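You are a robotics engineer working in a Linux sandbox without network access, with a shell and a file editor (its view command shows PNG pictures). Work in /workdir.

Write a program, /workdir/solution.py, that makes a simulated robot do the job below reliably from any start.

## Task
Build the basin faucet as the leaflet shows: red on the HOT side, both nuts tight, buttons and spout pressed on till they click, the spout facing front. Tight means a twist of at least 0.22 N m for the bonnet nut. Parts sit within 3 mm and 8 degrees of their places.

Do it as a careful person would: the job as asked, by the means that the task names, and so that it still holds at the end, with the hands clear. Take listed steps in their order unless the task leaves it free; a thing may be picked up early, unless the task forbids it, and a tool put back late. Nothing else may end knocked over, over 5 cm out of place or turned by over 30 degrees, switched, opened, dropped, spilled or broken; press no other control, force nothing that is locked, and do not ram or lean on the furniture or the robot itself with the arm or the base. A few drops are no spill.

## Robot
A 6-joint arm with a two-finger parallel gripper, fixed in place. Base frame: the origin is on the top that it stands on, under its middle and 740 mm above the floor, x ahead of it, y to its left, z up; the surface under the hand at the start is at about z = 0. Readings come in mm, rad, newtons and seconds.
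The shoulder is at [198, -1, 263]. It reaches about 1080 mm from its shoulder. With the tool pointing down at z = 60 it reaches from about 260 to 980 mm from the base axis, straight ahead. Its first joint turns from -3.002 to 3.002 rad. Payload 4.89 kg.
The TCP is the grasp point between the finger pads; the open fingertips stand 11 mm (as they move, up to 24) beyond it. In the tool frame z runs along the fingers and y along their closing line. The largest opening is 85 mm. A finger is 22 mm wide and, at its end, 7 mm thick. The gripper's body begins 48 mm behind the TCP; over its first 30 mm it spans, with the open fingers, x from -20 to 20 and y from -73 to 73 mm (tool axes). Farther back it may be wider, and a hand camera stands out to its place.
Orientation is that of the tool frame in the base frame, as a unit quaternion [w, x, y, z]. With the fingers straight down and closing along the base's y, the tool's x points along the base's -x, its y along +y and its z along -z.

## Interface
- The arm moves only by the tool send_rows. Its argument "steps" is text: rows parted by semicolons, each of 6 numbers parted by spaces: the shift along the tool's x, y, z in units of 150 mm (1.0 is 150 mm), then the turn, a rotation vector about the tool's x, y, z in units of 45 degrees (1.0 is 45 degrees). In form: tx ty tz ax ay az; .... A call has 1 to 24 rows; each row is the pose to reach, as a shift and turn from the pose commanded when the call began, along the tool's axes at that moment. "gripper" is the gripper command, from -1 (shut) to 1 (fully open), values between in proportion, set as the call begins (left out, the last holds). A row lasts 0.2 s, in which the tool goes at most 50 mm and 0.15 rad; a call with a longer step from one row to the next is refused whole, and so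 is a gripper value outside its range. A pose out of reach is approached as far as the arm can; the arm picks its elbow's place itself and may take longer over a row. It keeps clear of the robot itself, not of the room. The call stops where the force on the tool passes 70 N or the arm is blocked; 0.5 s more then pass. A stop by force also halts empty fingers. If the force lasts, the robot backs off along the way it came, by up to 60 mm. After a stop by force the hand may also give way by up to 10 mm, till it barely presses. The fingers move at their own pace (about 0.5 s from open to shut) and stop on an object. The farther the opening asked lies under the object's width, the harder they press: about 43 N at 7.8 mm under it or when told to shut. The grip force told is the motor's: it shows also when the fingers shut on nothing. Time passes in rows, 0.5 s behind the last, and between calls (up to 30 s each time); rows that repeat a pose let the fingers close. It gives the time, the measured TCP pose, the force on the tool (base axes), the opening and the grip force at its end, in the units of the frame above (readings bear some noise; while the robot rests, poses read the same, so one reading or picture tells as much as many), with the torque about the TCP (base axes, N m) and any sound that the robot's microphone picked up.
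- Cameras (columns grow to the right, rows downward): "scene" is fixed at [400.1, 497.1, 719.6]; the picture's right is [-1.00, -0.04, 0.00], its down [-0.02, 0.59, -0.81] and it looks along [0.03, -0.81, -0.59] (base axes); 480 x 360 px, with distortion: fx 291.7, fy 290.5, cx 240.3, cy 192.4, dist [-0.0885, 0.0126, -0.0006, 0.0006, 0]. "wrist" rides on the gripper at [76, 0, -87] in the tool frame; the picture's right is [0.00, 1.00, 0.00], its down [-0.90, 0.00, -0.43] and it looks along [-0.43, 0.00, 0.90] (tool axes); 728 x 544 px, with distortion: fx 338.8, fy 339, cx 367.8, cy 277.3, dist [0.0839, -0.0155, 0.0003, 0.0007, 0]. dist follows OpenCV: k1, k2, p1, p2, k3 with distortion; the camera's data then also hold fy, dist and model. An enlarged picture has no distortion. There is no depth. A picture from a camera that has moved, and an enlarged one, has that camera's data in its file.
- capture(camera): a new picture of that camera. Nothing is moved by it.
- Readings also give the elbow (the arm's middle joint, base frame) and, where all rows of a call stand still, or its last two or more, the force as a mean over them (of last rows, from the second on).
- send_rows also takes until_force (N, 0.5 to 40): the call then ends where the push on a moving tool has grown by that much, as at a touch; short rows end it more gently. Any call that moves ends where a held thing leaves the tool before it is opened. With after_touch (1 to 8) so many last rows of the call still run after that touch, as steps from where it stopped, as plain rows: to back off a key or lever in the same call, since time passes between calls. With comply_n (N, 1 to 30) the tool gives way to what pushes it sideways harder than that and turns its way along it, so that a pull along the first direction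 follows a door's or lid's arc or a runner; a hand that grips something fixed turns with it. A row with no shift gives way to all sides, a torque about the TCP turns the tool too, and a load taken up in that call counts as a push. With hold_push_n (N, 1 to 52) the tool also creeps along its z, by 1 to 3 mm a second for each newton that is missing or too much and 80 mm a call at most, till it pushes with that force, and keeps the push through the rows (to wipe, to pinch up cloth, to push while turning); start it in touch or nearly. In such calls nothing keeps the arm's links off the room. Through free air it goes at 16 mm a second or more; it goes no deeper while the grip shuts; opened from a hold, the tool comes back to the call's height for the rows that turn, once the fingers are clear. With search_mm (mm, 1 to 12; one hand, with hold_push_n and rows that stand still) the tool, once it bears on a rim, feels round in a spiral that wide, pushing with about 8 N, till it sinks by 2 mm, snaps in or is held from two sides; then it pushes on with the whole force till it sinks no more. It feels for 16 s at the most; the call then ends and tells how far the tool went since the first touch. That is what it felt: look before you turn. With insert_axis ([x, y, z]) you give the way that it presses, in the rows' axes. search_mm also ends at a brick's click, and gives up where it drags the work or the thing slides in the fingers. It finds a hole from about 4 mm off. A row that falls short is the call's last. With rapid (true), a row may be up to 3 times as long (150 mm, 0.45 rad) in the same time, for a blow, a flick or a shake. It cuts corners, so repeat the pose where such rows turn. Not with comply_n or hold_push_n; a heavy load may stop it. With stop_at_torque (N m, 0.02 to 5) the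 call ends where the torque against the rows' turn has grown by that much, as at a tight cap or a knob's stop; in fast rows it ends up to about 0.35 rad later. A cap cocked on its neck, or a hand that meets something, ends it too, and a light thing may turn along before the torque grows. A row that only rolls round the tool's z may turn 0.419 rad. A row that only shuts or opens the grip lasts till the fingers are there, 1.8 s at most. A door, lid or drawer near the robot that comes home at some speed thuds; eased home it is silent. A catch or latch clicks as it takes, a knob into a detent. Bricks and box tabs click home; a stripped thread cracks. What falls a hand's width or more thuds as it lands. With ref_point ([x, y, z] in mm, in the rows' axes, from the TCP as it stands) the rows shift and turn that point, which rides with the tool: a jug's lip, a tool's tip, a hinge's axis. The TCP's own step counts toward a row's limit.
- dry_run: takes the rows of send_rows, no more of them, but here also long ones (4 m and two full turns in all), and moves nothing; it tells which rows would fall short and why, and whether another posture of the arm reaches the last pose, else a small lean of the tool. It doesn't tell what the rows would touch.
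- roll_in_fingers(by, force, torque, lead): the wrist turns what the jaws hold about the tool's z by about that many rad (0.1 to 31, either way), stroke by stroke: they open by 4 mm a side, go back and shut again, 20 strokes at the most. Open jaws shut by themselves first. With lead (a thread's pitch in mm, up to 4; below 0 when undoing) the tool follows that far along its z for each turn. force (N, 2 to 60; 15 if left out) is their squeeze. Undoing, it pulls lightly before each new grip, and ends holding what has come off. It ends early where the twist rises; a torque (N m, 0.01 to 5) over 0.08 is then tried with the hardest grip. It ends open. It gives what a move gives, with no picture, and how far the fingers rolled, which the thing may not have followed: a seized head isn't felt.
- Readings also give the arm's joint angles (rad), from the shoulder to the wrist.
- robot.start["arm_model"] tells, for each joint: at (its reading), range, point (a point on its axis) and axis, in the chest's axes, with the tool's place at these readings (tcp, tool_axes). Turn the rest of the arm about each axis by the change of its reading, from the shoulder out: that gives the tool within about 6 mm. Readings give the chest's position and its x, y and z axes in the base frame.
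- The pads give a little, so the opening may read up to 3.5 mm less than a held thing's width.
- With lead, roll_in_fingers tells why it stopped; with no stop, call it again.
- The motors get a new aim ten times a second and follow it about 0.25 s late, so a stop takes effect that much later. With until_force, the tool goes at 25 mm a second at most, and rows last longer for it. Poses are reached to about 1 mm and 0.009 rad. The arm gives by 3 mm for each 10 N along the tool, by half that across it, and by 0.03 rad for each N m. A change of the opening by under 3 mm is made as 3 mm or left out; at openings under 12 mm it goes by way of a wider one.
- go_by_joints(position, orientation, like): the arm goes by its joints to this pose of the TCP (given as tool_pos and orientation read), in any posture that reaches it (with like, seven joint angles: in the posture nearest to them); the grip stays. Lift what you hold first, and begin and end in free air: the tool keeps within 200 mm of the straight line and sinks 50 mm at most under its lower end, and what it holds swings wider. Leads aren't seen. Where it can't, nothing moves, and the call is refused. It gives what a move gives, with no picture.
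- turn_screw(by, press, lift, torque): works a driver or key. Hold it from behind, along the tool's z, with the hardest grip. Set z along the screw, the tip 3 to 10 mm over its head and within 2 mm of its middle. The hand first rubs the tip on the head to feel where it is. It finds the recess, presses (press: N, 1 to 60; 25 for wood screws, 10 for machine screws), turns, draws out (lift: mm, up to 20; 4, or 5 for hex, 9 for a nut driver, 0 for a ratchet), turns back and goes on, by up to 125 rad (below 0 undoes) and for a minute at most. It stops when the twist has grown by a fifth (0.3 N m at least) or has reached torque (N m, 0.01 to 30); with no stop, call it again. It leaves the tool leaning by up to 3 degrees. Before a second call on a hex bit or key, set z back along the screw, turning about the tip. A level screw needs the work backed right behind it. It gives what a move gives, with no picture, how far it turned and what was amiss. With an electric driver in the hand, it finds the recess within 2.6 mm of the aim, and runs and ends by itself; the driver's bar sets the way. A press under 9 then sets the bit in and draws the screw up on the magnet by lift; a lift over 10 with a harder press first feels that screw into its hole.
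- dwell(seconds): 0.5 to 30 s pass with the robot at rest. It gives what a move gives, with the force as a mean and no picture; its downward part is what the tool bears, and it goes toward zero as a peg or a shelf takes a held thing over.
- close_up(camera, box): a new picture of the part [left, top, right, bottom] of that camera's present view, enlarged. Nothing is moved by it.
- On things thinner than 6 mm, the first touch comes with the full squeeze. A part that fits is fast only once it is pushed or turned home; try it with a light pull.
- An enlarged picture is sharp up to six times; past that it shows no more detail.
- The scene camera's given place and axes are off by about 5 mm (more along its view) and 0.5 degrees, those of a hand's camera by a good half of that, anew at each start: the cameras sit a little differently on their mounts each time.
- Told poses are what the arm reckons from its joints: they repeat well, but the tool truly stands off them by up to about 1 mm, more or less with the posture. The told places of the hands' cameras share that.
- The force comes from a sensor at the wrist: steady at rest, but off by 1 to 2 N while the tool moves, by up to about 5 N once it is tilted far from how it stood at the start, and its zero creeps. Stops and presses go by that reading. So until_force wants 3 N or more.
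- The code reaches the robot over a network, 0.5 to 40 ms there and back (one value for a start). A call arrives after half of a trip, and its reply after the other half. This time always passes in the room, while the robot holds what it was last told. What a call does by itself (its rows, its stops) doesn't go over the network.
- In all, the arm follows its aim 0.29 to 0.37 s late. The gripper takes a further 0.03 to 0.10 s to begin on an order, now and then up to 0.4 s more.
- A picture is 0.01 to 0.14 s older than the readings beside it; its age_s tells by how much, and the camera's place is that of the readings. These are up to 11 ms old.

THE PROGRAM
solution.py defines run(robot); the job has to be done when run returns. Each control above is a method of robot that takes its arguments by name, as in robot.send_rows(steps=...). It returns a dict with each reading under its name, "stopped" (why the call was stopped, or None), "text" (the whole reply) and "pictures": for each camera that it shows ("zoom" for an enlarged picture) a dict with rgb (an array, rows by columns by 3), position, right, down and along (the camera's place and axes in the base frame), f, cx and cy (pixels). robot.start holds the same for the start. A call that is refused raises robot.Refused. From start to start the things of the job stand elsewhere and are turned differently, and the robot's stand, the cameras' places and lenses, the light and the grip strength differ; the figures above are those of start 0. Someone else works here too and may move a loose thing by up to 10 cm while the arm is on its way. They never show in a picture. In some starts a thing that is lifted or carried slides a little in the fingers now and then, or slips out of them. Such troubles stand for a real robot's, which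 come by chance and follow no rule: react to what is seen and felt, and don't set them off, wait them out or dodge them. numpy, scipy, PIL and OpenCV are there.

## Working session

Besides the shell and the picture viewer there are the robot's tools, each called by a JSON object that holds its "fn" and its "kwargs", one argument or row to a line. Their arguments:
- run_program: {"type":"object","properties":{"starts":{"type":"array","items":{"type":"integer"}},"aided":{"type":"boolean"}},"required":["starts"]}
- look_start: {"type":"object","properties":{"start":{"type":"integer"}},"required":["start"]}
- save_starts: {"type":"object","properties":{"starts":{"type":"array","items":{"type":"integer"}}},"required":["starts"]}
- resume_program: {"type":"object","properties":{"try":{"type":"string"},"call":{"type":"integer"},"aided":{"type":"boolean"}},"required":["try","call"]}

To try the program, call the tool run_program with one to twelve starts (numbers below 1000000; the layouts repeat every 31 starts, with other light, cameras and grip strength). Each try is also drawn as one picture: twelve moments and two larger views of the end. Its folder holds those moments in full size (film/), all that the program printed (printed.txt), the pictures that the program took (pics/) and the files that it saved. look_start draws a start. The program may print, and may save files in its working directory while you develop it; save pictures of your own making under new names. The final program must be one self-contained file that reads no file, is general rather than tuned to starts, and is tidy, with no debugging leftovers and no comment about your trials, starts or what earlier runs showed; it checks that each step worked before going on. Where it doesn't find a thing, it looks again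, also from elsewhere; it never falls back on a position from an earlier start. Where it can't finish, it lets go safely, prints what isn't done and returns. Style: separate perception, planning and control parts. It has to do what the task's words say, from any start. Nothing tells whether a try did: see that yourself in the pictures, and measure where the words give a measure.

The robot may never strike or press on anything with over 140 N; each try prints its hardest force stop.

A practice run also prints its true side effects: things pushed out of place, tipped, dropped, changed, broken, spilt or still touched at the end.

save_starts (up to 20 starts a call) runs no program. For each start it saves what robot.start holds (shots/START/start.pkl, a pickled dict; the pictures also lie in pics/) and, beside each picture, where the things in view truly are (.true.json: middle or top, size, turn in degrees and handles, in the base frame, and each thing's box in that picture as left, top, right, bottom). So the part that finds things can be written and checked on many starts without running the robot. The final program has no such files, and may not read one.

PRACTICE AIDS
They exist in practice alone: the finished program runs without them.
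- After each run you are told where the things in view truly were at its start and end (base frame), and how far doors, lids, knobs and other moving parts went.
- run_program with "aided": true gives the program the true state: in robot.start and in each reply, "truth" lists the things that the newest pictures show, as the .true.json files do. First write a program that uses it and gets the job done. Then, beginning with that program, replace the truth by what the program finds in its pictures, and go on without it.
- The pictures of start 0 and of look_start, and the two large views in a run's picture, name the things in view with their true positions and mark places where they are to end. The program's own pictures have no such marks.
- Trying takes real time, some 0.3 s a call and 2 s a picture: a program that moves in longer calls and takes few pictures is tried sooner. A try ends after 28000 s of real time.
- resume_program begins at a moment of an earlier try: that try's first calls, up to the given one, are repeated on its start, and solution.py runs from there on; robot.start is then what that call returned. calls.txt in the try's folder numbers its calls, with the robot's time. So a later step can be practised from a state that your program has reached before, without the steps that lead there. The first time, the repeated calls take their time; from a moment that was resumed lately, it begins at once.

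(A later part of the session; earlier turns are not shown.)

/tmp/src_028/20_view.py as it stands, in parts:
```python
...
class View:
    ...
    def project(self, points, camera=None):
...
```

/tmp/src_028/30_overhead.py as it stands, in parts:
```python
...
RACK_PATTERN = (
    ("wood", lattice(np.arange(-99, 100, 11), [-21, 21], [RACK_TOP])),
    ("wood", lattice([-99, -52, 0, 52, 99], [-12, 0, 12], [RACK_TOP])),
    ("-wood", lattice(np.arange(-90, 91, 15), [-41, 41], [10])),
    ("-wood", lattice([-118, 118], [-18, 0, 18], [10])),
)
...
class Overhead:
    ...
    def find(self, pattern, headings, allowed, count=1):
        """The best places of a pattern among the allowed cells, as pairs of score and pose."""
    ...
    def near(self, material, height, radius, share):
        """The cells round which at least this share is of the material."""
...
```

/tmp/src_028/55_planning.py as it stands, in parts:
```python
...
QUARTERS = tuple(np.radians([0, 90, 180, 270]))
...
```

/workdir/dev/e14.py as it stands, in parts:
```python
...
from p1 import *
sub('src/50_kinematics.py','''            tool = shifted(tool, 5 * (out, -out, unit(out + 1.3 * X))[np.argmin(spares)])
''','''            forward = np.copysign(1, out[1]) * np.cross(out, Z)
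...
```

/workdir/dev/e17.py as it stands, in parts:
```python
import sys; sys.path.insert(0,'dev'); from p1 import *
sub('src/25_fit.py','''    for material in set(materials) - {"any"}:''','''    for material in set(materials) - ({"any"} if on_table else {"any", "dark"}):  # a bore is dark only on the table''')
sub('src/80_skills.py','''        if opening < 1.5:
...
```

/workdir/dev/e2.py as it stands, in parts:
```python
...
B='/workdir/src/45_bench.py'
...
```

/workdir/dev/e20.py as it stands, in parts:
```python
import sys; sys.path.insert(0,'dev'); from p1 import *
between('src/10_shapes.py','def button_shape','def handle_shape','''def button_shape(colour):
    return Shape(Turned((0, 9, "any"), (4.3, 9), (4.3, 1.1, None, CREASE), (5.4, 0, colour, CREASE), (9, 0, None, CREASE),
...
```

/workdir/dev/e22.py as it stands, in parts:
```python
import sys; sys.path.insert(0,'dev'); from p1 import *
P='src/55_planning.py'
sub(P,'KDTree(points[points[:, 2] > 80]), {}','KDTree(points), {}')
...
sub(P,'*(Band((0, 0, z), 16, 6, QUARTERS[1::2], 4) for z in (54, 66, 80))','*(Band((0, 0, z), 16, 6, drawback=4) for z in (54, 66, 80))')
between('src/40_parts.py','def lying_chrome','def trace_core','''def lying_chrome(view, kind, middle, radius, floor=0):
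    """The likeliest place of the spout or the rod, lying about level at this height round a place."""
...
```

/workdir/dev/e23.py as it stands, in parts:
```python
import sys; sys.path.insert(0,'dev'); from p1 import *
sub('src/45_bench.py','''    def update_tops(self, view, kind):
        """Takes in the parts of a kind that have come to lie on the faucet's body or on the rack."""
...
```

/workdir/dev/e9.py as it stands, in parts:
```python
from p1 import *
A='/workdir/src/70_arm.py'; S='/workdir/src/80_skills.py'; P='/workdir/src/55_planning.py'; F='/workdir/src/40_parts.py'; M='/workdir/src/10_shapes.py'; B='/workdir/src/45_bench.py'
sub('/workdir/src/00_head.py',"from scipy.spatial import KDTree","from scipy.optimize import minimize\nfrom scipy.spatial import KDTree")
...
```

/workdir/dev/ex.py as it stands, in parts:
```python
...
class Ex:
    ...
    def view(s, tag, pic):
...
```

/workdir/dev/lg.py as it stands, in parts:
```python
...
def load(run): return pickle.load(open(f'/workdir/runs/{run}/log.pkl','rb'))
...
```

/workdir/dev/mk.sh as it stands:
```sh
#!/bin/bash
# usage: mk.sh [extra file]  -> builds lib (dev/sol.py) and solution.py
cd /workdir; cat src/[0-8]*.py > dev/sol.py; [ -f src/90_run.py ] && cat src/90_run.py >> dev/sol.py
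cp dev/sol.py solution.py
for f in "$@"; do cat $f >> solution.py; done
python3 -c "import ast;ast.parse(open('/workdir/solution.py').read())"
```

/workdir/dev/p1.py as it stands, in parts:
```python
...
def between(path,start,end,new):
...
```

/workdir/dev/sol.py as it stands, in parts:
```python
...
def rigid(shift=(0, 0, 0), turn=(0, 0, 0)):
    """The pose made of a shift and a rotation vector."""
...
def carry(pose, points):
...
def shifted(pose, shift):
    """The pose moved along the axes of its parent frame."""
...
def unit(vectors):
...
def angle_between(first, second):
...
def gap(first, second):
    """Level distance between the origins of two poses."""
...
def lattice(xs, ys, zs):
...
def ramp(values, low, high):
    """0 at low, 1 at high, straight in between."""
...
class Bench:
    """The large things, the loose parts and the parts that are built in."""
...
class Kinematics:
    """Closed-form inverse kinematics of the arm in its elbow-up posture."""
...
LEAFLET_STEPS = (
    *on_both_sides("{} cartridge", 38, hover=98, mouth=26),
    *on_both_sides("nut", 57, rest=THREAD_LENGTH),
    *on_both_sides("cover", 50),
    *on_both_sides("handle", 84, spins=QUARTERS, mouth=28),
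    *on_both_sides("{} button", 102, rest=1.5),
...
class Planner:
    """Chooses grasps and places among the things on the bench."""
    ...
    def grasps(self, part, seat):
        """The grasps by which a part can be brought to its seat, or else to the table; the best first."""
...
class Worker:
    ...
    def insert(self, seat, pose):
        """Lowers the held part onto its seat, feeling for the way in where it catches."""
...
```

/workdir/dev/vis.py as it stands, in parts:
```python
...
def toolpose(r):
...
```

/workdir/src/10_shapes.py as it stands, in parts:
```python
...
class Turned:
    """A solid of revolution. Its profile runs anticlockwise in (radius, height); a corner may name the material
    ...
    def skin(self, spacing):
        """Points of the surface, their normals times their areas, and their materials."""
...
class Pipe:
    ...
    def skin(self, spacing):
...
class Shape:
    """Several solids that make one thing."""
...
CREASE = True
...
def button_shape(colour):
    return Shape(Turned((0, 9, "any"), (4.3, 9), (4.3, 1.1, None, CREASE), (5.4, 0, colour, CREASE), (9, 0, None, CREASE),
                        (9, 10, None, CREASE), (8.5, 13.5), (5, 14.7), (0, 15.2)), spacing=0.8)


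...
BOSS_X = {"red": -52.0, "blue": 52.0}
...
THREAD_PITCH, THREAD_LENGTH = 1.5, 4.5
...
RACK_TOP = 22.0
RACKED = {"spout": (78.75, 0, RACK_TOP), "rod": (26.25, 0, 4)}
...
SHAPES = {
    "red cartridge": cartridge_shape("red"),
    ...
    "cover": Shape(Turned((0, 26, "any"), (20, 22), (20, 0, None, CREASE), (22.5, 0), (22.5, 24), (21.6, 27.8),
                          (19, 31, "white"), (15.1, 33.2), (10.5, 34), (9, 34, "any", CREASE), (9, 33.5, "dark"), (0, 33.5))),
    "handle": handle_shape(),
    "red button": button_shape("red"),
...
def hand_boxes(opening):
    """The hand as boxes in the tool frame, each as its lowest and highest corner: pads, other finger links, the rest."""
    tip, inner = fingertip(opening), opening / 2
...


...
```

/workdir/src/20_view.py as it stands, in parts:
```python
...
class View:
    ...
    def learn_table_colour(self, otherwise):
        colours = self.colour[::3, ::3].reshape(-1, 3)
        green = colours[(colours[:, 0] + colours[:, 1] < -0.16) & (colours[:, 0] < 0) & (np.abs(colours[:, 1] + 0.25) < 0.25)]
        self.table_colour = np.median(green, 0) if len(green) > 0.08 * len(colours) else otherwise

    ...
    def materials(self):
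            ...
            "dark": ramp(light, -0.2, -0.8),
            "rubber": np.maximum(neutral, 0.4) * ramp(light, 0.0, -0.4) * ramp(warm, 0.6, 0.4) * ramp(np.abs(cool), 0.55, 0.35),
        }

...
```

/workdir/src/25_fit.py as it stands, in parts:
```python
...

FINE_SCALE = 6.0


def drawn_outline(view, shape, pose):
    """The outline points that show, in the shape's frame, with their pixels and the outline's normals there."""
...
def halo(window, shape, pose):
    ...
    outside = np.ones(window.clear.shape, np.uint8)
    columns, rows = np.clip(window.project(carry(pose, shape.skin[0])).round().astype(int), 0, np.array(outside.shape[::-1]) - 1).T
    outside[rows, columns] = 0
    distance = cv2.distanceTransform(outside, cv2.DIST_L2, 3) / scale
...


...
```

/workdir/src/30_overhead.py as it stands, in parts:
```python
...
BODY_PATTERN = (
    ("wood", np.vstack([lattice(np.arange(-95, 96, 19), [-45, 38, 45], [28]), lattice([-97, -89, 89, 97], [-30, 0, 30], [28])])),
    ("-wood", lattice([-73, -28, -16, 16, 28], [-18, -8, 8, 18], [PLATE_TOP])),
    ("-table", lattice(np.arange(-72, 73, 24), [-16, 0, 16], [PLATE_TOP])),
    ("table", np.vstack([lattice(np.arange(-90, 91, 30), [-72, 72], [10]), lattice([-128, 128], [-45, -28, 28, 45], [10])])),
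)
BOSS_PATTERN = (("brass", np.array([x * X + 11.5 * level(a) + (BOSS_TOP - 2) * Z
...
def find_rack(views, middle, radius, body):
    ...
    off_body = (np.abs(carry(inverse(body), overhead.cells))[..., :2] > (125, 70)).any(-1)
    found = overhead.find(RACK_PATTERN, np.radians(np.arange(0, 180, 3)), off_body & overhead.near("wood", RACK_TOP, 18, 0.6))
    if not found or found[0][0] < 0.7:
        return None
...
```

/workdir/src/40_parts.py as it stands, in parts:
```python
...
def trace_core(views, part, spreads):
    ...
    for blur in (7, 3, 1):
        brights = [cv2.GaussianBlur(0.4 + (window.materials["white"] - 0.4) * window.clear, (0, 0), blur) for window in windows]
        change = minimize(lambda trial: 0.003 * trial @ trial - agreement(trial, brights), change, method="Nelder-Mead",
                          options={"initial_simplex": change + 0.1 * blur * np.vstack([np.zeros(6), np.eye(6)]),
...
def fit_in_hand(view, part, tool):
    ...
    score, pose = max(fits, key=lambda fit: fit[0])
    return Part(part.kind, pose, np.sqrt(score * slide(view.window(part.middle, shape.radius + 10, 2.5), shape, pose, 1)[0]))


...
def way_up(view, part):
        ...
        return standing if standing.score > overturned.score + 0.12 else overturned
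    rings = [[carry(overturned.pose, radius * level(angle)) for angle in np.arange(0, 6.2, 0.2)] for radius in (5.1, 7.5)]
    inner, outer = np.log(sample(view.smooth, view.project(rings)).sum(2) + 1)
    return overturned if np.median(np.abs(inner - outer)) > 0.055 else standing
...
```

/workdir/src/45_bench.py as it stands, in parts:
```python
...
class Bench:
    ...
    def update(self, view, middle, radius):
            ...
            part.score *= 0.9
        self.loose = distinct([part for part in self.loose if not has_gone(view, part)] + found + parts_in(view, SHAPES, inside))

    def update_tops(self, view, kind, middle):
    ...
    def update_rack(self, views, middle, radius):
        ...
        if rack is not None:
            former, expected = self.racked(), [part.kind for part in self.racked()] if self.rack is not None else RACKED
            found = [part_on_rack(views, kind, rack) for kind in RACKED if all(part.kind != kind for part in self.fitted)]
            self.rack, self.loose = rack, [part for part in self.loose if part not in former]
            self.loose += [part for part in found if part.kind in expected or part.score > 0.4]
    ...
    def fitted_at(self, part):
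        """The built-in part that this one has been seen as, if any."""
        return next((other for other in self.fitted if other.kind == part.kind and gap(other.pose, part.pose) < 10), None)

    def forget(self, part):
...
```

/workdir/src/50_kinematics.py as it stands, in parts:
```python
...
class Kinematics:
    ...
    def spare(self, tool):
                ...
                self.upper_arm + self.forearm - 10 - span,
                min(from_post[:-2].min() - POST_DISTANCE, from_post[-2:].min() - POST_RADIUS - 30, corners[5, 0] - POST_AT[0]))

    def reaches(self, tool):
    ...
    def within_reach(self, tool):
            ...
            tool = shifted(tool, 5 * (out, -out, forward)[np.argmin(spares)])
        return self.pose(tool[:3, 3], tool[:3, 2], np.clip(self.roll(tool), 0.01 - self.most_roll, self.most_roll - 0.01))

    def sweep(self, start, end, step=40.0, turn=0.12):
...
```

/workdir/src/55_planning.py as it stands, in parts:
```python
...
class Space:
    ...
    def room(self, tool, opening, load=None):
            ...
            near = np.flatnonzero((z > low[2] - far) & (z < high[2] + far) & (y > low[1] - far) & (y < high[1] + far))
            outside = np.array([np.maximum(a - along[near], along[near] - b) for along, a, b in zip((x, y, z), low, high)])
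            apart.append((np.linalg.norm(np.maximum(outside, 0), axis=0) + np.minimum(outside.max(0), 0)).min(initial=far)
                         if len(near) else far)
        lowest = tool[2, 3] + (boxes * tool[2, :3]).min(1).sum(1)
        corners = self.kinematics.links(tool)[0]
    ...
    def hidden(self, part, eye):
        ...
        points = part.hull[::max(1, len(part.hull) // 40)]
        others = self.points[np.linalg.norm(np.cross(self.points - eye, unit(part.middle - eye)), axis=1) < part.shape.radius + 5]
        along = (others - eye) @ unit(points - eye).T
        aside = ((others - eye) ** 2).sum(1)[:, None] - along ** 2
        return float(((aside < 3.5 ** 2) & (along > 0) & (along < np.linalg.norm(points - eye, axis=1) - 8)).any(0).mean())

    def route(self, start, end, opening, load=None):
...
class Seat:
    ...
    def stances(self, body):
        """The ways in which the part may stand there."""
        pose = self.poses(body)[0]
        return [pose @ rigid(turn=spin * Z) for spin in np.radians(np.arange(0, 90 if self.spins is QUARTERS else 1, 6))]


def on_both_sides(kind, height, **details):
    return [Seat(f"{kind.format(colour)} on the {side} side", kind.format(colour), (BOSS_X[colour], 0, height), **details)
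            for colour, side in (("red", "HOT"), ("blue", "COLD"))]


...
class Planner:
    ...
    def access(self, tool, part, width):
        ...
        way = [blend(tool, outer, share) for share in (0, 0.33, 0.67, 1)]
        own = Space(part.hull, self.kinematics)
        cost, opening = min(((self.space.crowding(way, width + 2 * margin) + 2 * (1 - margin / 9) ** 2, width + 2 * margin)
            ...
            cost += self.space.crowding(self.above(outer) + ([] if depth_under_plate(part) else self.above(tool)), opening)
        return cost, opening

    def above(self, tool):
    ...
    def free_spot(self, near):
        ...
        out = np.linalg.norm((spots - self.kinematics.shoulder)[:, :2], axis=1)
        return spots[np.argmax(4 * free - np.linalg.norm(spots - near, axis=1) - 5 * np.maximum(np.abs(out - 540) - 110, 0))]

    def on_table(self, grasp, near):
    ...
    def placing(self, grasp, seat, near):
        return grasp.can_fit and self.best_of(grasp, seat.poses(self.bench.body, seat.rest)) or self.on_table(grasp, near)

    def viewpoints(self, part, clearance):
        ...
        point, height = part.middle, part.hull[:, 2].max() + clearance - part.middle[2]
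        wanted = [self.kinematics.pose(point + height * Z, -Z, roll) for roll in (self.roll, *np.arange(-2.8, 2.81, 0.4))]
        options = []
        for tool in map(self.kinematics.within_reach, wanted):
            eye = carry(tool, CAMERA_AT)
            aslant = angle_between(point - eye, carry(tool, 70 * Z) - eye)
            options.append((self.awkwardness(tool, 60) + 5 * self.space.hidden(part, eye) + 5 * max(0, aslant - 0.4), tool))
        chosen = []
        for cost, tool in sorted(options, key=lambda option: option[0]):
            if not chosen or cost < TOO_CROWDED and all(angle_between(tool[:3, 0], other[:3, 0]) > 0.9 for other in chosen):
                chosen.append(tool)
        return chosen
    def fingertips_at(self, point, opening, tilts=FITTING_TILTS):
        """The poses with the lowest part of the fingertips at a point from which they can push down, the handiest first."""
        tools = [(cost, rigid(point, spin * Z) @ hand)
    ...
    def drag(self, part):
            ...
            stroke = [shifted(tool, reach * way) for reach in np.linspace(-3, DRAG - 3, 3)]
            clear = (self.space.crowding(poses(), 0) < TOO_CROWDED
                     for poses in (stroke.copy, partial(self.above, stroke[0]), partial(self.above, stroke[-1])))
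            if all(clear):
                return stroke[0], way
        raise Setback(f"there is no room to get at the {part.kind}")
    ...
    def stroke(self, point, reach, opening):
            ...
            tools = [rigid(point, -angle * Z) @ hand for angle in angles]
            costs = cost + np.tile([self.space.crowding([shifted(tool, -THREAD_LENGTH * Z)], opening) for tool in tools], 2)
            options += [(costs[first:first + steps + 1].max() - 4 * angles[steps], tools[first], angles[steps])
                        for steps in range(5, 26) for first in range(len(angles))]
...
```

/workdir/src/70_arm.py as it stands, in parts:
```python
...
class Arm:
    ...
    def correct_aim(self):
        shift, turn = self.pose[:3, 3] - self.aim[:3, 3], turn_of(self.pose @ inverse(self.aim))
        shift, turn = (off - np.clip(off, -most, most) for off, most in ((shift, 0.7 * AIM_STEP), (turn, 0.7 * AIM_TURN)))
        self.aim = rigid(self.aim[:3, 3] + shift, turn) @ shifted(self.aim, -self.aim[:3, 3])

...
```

```bash
cd /workdir; cp -r src /tmp/src_before_tidy; cat > dev/e26.py <<'EOF'
import sys,re,glob; sys.path.insert(0,'dev'); from p1 import *
f='src/10_shapes.py'
sub(f,'''    return Shape(Turned((0, 9, "any"), (4.3, 9), (4.3, 1.1, None, CREASE), (5.4, 0, colour, CREASE), (9, 0, None, CREASE),
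                        (9, 10, None, CREASE), (8.5, 13.5), (5, 14.7), (0, 15.2)), spacing=0.8)''',
'''    return Shape(Turned((0, 9, "any"), (4.3, 9), (4.3, 1.1, None, CREASE), (5.4, 0, colour, CREASE),
                        (9, 0, None, CREASE), (9, 10, None, CREASE), (8.5, 13.5), (5, 14.7), (0, 15.2)), spacing=0.8)''')
sub(f,'''(9, 34, "any", CREASE), (9, 33.5, "dark"), (0, 33.5))),''','''(9, 34, "any", CREASE), (9, 33.5, "dark"),
                          (0, 33.5))),''')
sub(f,'''"""The hand as boxes in the tool frame, each as its lowest and highest corner: pads, other finger links, the rest."""''',
'''"""The hand as boxes in the tool frame, each by its lowest and highest corner: pads, finger links, the rest."""''')
f='src/20_view.py'
sub(f,'''        green = colours[(colours[:, 0] + colours[:, 1] < -0.16) & (colours[:, 0] < 0) & (np.abs(colours[:, 1] + 0.25) < 0.25)]
''','''        warm, cool, _ = colours.T
        green = colours[(warm + cool < -0.16) & (warm < 0) & (np.abs(cool + 0.25) < 0.25)]
''')
sub(f,'''            "rubber": np.maximum(neutral, 0.4) * ramp(light, 0.0, -0.4) * ramp(warm, 0.6, 0.4) * ramp(np.abs(cool), 0.55, 0.35),''',
'''            "rubber": (np.maximum(neutral, 0.4) * ramp(light, 0.0, -0.4) * ramp(warm, 0.6, 0.4)
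                       * ramp(np.abs(cool), 0.55, 0.35)),''')
f='src/25_fit.py'
sub(f,'''
FINE_SCALE = 6.0

''','\n')
sub(f,'''    columns, rows = np.clip(window.project(carry(pose, shape.skin[0])).round().astype(int), 0, np.array(outside.shape[::-1]) - 1).T
''','''    inside = window.project(carry(pose, shape.skin[0])).round().astype(int)
    columns, rows = np.clip(inside, 0, np.array(outside.shape[::-1]) - 1).T
''')
f='src/30_overhead.py'
sub(f,'''[28]), lattice([-97, -89''','''[28]),
                        lattice([-97, -89''')
sub(f,'''[-72, 72], [10]), lattice([-128''','''[-72, 72], [10]),
                         lattice([-128''')
sub(f,'''    found = overhead.find(RACK_PATTERN, np.radians(np.arange(0, 180, 3)), off_body & overhead.near("wood", RACK_TOP, 18, 0.6))
''','''    allowed = off_body & overhead.near("wood", RACK_TOP, 18, 0.6)
    found = overhead.find(RACK_PATTERN, np.radians(np.arange(0, 180, 3)), allowed)
''')
f='src/40_parts.py'
sub(f,'''(0, 0), blur) for window in windows]''','''(0, 0), blur)
                   for window in windows]''')
sub(f,'''    return Part(part.kind, pose, np.sqrt(score * slide(view.window(part.middle, shape.radius + 10, 2.5), shape, pose, 1)[0]))
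''','''    window = view.window(part.middle, shape.radius + 10, 2.5)
    return Part(part.kind, pose, np.sqrt(score * slide(window, shape, pose, 1)[0]))
''')
sub(f,'''np.arange(0, 6.2, 0.2)] for radius in (5.1, 7.5)]''','''np.arange(0, 6.2, 0.2)]
             for radius in (5.1, 7.5)]''')
f='src/45_bench.py'
sub(f,'''        self.loose = distinct([part for part in self.loose if not has_gone(view, part)] + found + parts_in(view, SHAPES, inside))
''','''        remaining = [part for part in self.loose if not has_gone(view, part)]
        self.loose = distinct(remaining + found + parts_in(view, SHAPES, inside))
''')
sub(f,'''            former, expected = self.racked(), [part.kind for part in self.racked()] if self.rack is not None else RACKED
            found = [part_on_rack(views, kind, rack) for kind in RACKED if all(part.kind != kind for part in self.fitted)]
''','''            former, built_in = self.racked(), [part.kind for part in self.fitted]
            expected = RACKED if self.rack is None else [part.kind for part in former]
            found = [part_on_rack(views, kind, rack) for kind in RACKED if kind not in built_in]
''')
sub(f,'''        return next((other for other in self.fitted if other.kind == part.kind and gap(other.pose, part.pose) < 10), None)
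''','''        alike = (other for other in self.fitted if other.kind == part.kind)
        return next((other for other in alike if gap(other.pose, part.pose) < 10), None)
''')
f='src/50_kinematics.py'
sub(f,'''POST_RADIUS - 30, corners[5, 0] - POST_AT[0]))''','''POST_RADIUS - 30,
                    corners[5, 0] - POST_AT[0]))''')
sub(f,'''        return self.pose(tool[:3, 3], tool[:3, 2], np.clip(self.roll(tool), 0.01 - self.most_roll, self.most_roll - 0.01))
''','''        roll = np.clip(self.roll(tool), 0.01 - self.most_roll, self.most_roll - 0.01)
        return self.pose(tool[:3, 3], tool[:3, 2], roll)
''')
f='src/55_planning.py'
sub(f,'''            outside = np.array([np.maximum(a - along[near], along[near] - b) for along, a, b in zip((x, y, z), low, high)])
            apart.append((np.linalg.norm(np.maximum(outside, 0), axis=0) + np.minimum(outside.max(0), 0)).min(initial=far)
                         if len(near) else far)
''','''            local = np.array([x[near], y[near], z[near]])
            outside = np.maximum(low[:, None] - local, local - high[:, None])
            distances = np.linalg.norm(np.maximum(outside, 0), axis=0) + np.minimum(outside.max(0), 0)
            apart.append(distances.min(initial=far))
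''')
sub(f,'''        others = self.points[np.linalg.norm(np.cross(self.points - eye, unit(part.middle - eye)), axis=1) < part.shape.radius + 5]
''','''        off_sight = np.linalg.norm(np.cross(self.points - eye, unit(part.middle - eye)), axis=1)
        others = self.points[off_sight < part.shape.radius + 5]
''')
sub(f,'''        return float(((aside < 3.5 ** 2) & (along > 0) & (along < np.linalg.norm(points - eye, axis=1) - 8)).any(0).mean())
''','''        before = (along > 0) & (along < np.linalg.norm(points - eye, axis=1) - 8)
        return float(((aside < 3.5 ** 2) & before).any(0).mean())
''')
sub(f,'''        pose = self.poses(body)[0]
        return [pose @ rigid(turn=spin * Z) for spin in np.radians(np.arange(0, 90 if self.spins is QUARTERS else 1, 6))]
''','''        spins = np.radians(np.arange(0, 90, 6)) if self.spins is QUARTERS else [0.0]
        return [self.poses(body)[0] @ rigid(turn=spin * Z) for spin in spins]
''')
sub(f,'''    return [Seat(f"{kind.format(colour)} on the {side} side", kind.format(colour), (BOSS_X[colour], 0, height), **details)
            for colour, side in (("red", "HOT"), ("blue", "COLD"))]
''','''    sides = (("HOT", kind.format("red"), BOSS_X["red"]), ("COLD", kind.format("blue"), BOSS_X["blue"]))
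    return [Seat(f"{name} on the {side} side", name, (x, 0, height), **details) for side, name, x in sides]
''')
between(f,'''        own = Space(part.hull, self.kinematics)''','''        return cost, opening
''','''        own, options = Space(part.hull, self.kinematics), []
        for margin in (9, 6, 4, 2.5):
            opening = width + 2 * margin
            if all(own.room(pose, opening).min() > 0.1 for pose in way):
                options.append((self.space.crowding(way, opening) + 2 * (1 - margin / 9) ** 2, opening))
        cost, opening = min(options, default=(np.inf, 0))
        if cost < TOO_CROWDED:
            lift = self.above(outer) + ([] if depth_under_plate(part) else self.above(tool))
            cost += self.space.crowding(lift, opening)
''')
sub(f,'''        return spots[np.argmax(4 * free - np.linalg.norm(spots - near, axis=1) - 5 * np.maximum(np.abs(out - 540) - 110, 0))]
''','''        unhandy = np.maximum(np.abs(out - 540) - 110, 0)
        return spots[np.argmax(4 * free - np.linalg.norm(spots - near, axis=1) - 5 * unhandy)]
''')
sub(f,'''        return grasp.can_fit and self.best_of(grasp, seat.poses(self.bench.body, seat.rest)) or self.on_table(grasp, near)
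''','''        """Where a held part goes next: onto its seat if the grasp allows, else onto the table."""
        on_seat = self.best_of(grasp, seat.poses(self.bench.body, seat.rest)) if grasp.can_fit else None
        return on_seat or self.on_table(grasp, near)
''')
sub(f,'''        wanted = [self.kinematics.pose(point + height * Z, -Z, roll) for roll in (self.roll, *np.arange(-2.8, 2.81, 0.4))]
        options = []
        for tool in map(self.kinematics.within_reach, wanted):
''','''        options = []
        for roll in (self.roll, *np.arange(-2.8, 2.81, 0.4)):
            tool = self.kinematics.within_reach(self.kinematics.pose(point + height * Z, -Z, roll))
''')
sub(f,'''            options.append((self.awkwardness(tool, 60) + 5 * self.space.hidden(part, eye) + 5 * max(0, aslant - 0.4), tool))
''','''            unclear = self.space.hidden(part, eye) + max(0, aslant - 0.4)
            options.append((self.awkwardness(tool, 60) + 5 * unclear, tool))
''')
sub(f,'''            if not chosen or cost < TOO_CROWDED and all(angle_between(tool[:3, 0], other[:3, 0]) > 0.9 for other in chosen):
''','''            new_side = all(angle_between(tool[:3, 0], other[:3, 0]) > 0.9 for other in chosen)
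            if not chosen or cost < TOO_CROWDED and new_side:
''')
sub(f,'''"""The poses with the lowest part of the fingertips at a point from which they can push down, the handiest first."""''',
'''"""The poses from which the lowest part of the fingertips can push down on a point, the handiest first."""''')
sub(f,'''            costs = cost + np.tile([self.space.crowding([shifted(tool, -THREAD_LENGTH * Z)], opening) for tool in tools], 2)
''','''            crowding = [self.space.crowding([shifted(tool, -THREAD_LENGTH * Z)], opening) for tool in tools]
            costs = cost + np.tile(crowding, 2)
''')
sub(f,'''            clear = (self.space.crowding(poses(), 0) < TOO_CROWDED
                     for poses in (stroke.copy, partial(self.above, stroke[0]), partial(self.above, stroke[-1])))
            if all(clear):
''','''            if (self.space.crowding(stroke, 0) < TOO_CROWDED
                    and all(self.space.crowding(self.above(end), 0) < TOO_CROWDED for end in stroke[::2])):
''')
f='src/70_arm.py'
sub(f,'''        shift, turn = (off - np.clip(off, -most, most) for off, most in ((shift, 0.7 * AIM_STEP), (turn, 0.7 * AIM_TURN)))
''','''        shift -= np.clip(shift, -0.7 * AIM_STEP, 0.7 * AIM_STEP)
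        turn -= np.clip(turn, -0.7 * AIM_TURN, 0.7 * AIM_TURN)
''')
for f in sorted(glob.glob('src/*.py')):
    s=re.sub(r'\n{4,}','\n\n\n',open(f).read()).rstrip('\n')+('\n' if f.endswith('90_run.py') else '\n\n\n')
    open(f,'w').write(s)
EOF
python3 dev/e26.py; dev/mk.sh; python3 dev/unused.py;  awk 'length>120{print FILENAME": "FNR": "$0}' src/*.py; cat dev/plan_all.py | head -50
```

```text
unused: []
outline {'eye'}
find {'row'}
long: 0 120
from vis import *
Ls=pickle.load(open('layouts.pkl','rb'))
NAMES={'valve cartridge':'red cartridge','trim cover':'cover','cross handle':'handle','spout seal':'seal','bonnet nut':'nut','index button':'red button'}
for k in map(int,sys.argv[1:]):
    B,T=Ls[k]; st=pickle.load(open(f'/workdir/shots/{k}/start.pkl','rb')); kin=Kinematics(st); b=Bench(B); tool=toolpose(st); t0=time.time()
    for t in T:
        if t['name'] in NAMES: b.loose.append(Part(NAMES[t['name']],rigid((*t['centre'][:2],0),np.radians(t['yaw'])*Z)))
    out=[]
    for seat in LEAFLET_STEPS[:11]:
        kind=seat.kind.replace('blue','red'); c=b.candidates(kind)
        if c:
            part=c[0]; seat2=replace(seat,kind=kind)
            gs=Planner(b,kin,tool,part).grasps(part,seat2); b.forget(part)
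            if not gs: out.append(f'{seat.name[:12]} NONE {part.middle[:2]}')
            else:
                g=gs[0]; pl=Planner(b,kin,tool).placing(g,seat2,part.middle); tilt=np.degrees(np.pi-g.load.lean)
                if tilt>1 or g.cost>8 or not pl.on_seat: out.append(f"{seat.kind}:t{tilt:.0f},c{g.cost:.0f},o{g.opening-g.width:.0f}{'' if pl.on_seat else ',TABLE'}")
        if seat.kind=='nut':
            try:
                s,a=Planner(b,kin,tool).stroke(carry(B,np.add(seat.at,11.5*Z)),fingertip(36)-5,47); lean=np.degrees(angle_between(s[:3,2],-Z))
                if lean>1 or a<2.3: out.append(f'stroke {a:.1f} lean{lean:.0f}')
            except Setback as e: out.append(str(e))
        b.fitted.append(Part(seat.kind,seat.poses(B)[0]))
    print(k,f'{time.time()-t0:.0f}s',' | '.join(out),flush=True)
```

```bash
cd /workdir/dev; (python3 plan_all.py $(seq 0 15) > /tmp/pa1.txt 2>&1 & python3 plan_all.py $(seq 16 30) > /tmp/pa2.txt 2>&1; wait); cat /tmp/pa1.txt /tmp/pa2.txt | cut -c1-170
```

```text
0 14s 
1 15s handle:t12,c3,o18 | seal:t12,c4,o18
2 15s blue cartridge:t12,c2,o18
3 16s cover:t12,c4,o18
4 16s handle:t12,c3,o18
5 15s 
6 12s seal:t12,c4,o18
7 17s cover:t12,c6,o18 | handle:t12,c3,o18
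8 15s cover:t12,c4,o18 | seal:t12,c4,o18
9 15s 
10 11s seal:t24,c7,o18
11 13s 
12 13s nut:t12,c4,o18
13 13s cover:t12,c5,o18 | cover:t24,c8,o18 | handle:t24,c6,o18
14 14s blue cartridge:t12,c2,o18 | handle:t36,c21,o18,TABLE
15 13s cover:t24,c7,o18 | cover:t12,c5,o18
16 14s 
17 15s 
18 16s nut:t12,c4,o18 | cover:t12,c4,o18
19 14s handle:t12,c4,o18
20 11s cover:t12,c4,o18
21 11s 
22 13s 
23 13s handle:t12,c4,o18 | seal:t12,c4,o18
24 16s 
25 20s blue cartridge:t12,c2,o18 | nut:t12,c4,o18 | stroke 2.4 lean24 | cover:t24,c5,o18 | handle:t12,c3,o18 | handle:t12,c3,o18 | seal:t12,c4,o18
26 14s 
27 15s nut:t12,c4,o18
28 15s blue cartridge:t12,c2,o18 | nut:t12,c4,o18 | stroke 2.5 lean12 | cover:t12,c4,o18 | handle on th NONE [ 238. -121.]
29 11s cover:t12,c4,o18 | handle:t12,c3,o18
30 13s 
```

```bash
cd /workdir; for r in runs/046_start152 $(ls -d runs/*_start28 runs/*_start90 2>/dev/null); do echo $r; grep -E "grasps handle|drag|SETBACK" $r/trace.txt 2>/dev/null | sed -e "s/   */ /g" | cut -c1-200 | tail -6; done
```

```text
runs/046_start152
[246 454s] grasps handle@[ 7.4 133.8 0.8] lean0.0 q0.79 handle on the HOT side -> [Grasp(c0.6 o55 w37 fit1 tilt0 [ 0. -0. 26.03]), Grasp(c0.8 o55 w37 fit1 tilt0 [ 0. -0. 26.03]), Grasp(c0.8 o55 w37 fi
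[265 483s] grasps handle@[167.6 -6. 0.1] lean0.0 q0.79 handle on the COLD side -> [Grasp(c7.0 o55 w37 fit1 tilt24 [-3.86 -0. 28.18]), Grasp(c7.5 o55 w37 fit1 tilt24 [ 3.86 0. 28.18]), Grasp(c19.9 o75 
[273 496s] SETBACK the arm stopped on its way (stopped in row 3: the held thing left the tool; the commanded pose is now the measured one)
[283 514s] grasps handle@[139.2 52.1 18.9] lean178.5 q0.77 handle on the COLD side -> [Grasp(c47.0 o75 w57 fit0 tilt126 [ 1.69 -0. 10.73]), Grasp(c66.3 o75 w57 fit0 tilt135 [ 0.72 -0. 9.42]), Grasp(c6
[300 547s] grasps handle@[361.8 169. -0.1] lean0.0 q0.80 handle on the COLD side -> [Grasp(c3.5 o55 w37 fit1 tilt12 [ 1.98 0. 26.79]), Grasp(c3.6 o55 w37 fit1 tilt12 [-1.98 -0. 26.79]), Grasp(c3.6 o55
runs/018_start28
[719 966s] SETBACK the nut couldn't be taken in a way to fit it
[808 1081s] SETBACK the nut couldn't be taken in a way to fit it
[895 1197s] SETBACK the nut couldn't be taken in a way to fit it
[983 1311s] SETBACK the nut couldn't be taken in a way to fit it
[1070 1425s] SETBACK the nut couldn't be taken in a way to fit it
[1071 1427s] SETBACK the nut on the COLD side failed 7 times
runs/027_start28
runs/028_start28
[252 426s] grasps handle@[ 6.8 133.3 -0.1] lean0.0 q0.76 handle on the HOT side -> [Grasp(c1.0 o55 w37 fit1 tilt0 [ 0. -0. 26.03]), Grasp(c1.2 o55 w37 fit1 tilt0 [ 0. -0. 26.03]), Grasp(c1.3 o55 w37 f
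[271 453s] grasps handle@[166.7 -5.9 0.2] lean0.0 q0.70 handle on the COLD side -> [Grasp(c7.4 o55 w37 fit1 tilt24 [-3.86 -0. 28.18]), Grasp(c7.6 o55 w37 fit1 tilt24 [ 3.86 0. 28.18]), Grasp(c20.4 o75
runs/031_start90
[249 463s] grasps handle@[166.7 -6.9 -0. ] lean0.0 q0.74 handle on the HOT side -> [Grasp(c7.4 o55 w37 fit1 tilt24 [-3.86 -0. 28.18]), Grasp(c7.7 o55 w37 fit1 tilt24 [ 3.86 0. 28.18]), Grasp(c20.3 o75
[268 494s] grasps handle@[ 7.6 134.2 -0.2] lean0.0 q0.79 handle on the COLD side -> [Grasp(c3.4 o55 w37 fit1 tilt12 [-1.98 -0. 26.79]), Grasp(c3.5 o55 w37 fit1 tilt12 [-1.98 -0. 26.79]), Grasp(c3.7 o5
```

```bash
cd /workdir; cp dev/sol.py /tmp/sol_new.py; cat /tmp/src_before_tidy/[0-8]*.py > dev/sol.py; cd dev; python3 plan_all.py 28; cp /tmp/sol_new.py sol.py; cat > t32.py <<'EOF'
from vis import *
Ls=pickle.load(open('layouts.pkl','rb'))
NAMES={'valve cartridge':'red cartridge','trim cover':'cover','cross handle':'handle','spout seal':'seal','bonnet nut':'nut','index button':'red button'}
k=28; B,T=Ls[k]; st=pickle.load(open(f'/workdir/shots/{k}/start.pkl','rb')); kin=Kinematics(st); tool=toolpose(st)
t=[t for t in T if t['name']=='cross handle' and t['centre'][0]<300][0]; print(t['centre'],t['yaw'],B[:3,3])
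for dx,dy,da in [(0,0,0),(1,0,0),(-1,0,0),(0,1,0),(0,-1,0),(0,0,3),(0,0,-3),(2,2,0),(-2,-2,0)]:
  out=[]
  for side in (6,7):
    b=Bench(B); b.fitted=[Part(s.kind,s.poses(B)[0]) for s in LEAFLET_STEPS[:side]]
    part=Part('handle',rigid((t['centre'][0]+dx,t['centre'][1]+dy,0),np.radians(t['yaw']+da)*Z)); b.loose=[part]
    P=Planner(b,kin,tool,part)
    out.append([(round(g.cost,1),round(np.degrees(np.pi-g.load.lean))) for g in P.grasps(part,LEAFLET_STEPS[side])[:3]])
  print(dx,dy,da,out)
EOF
python3 t32.py
```

```text
28 15s blue cartridge:t12,c2,o18 | nut:t12,c4,o18 | stroke 2.5 lean12 | cover:t12,c4,o18 | handle on th NONE [ 238. -121.]
[238.0, -121.0, 9.0] 115.0 [356. -20.   0.]
0 0 0 [[], []]
1 0 0 [[], []]
-1 0 0 [[], []]
0 1 0 [[], []]
0 -1 0 [[], []]
0 0 3 [[], []]
0 0 -3 [[], []]
2 2 0 [[], []]
-2 -2 0 [[], []]
```

```bash
cd /workdir; dev/mk.sh dev/dbg.py
```

```text
(no output)
```

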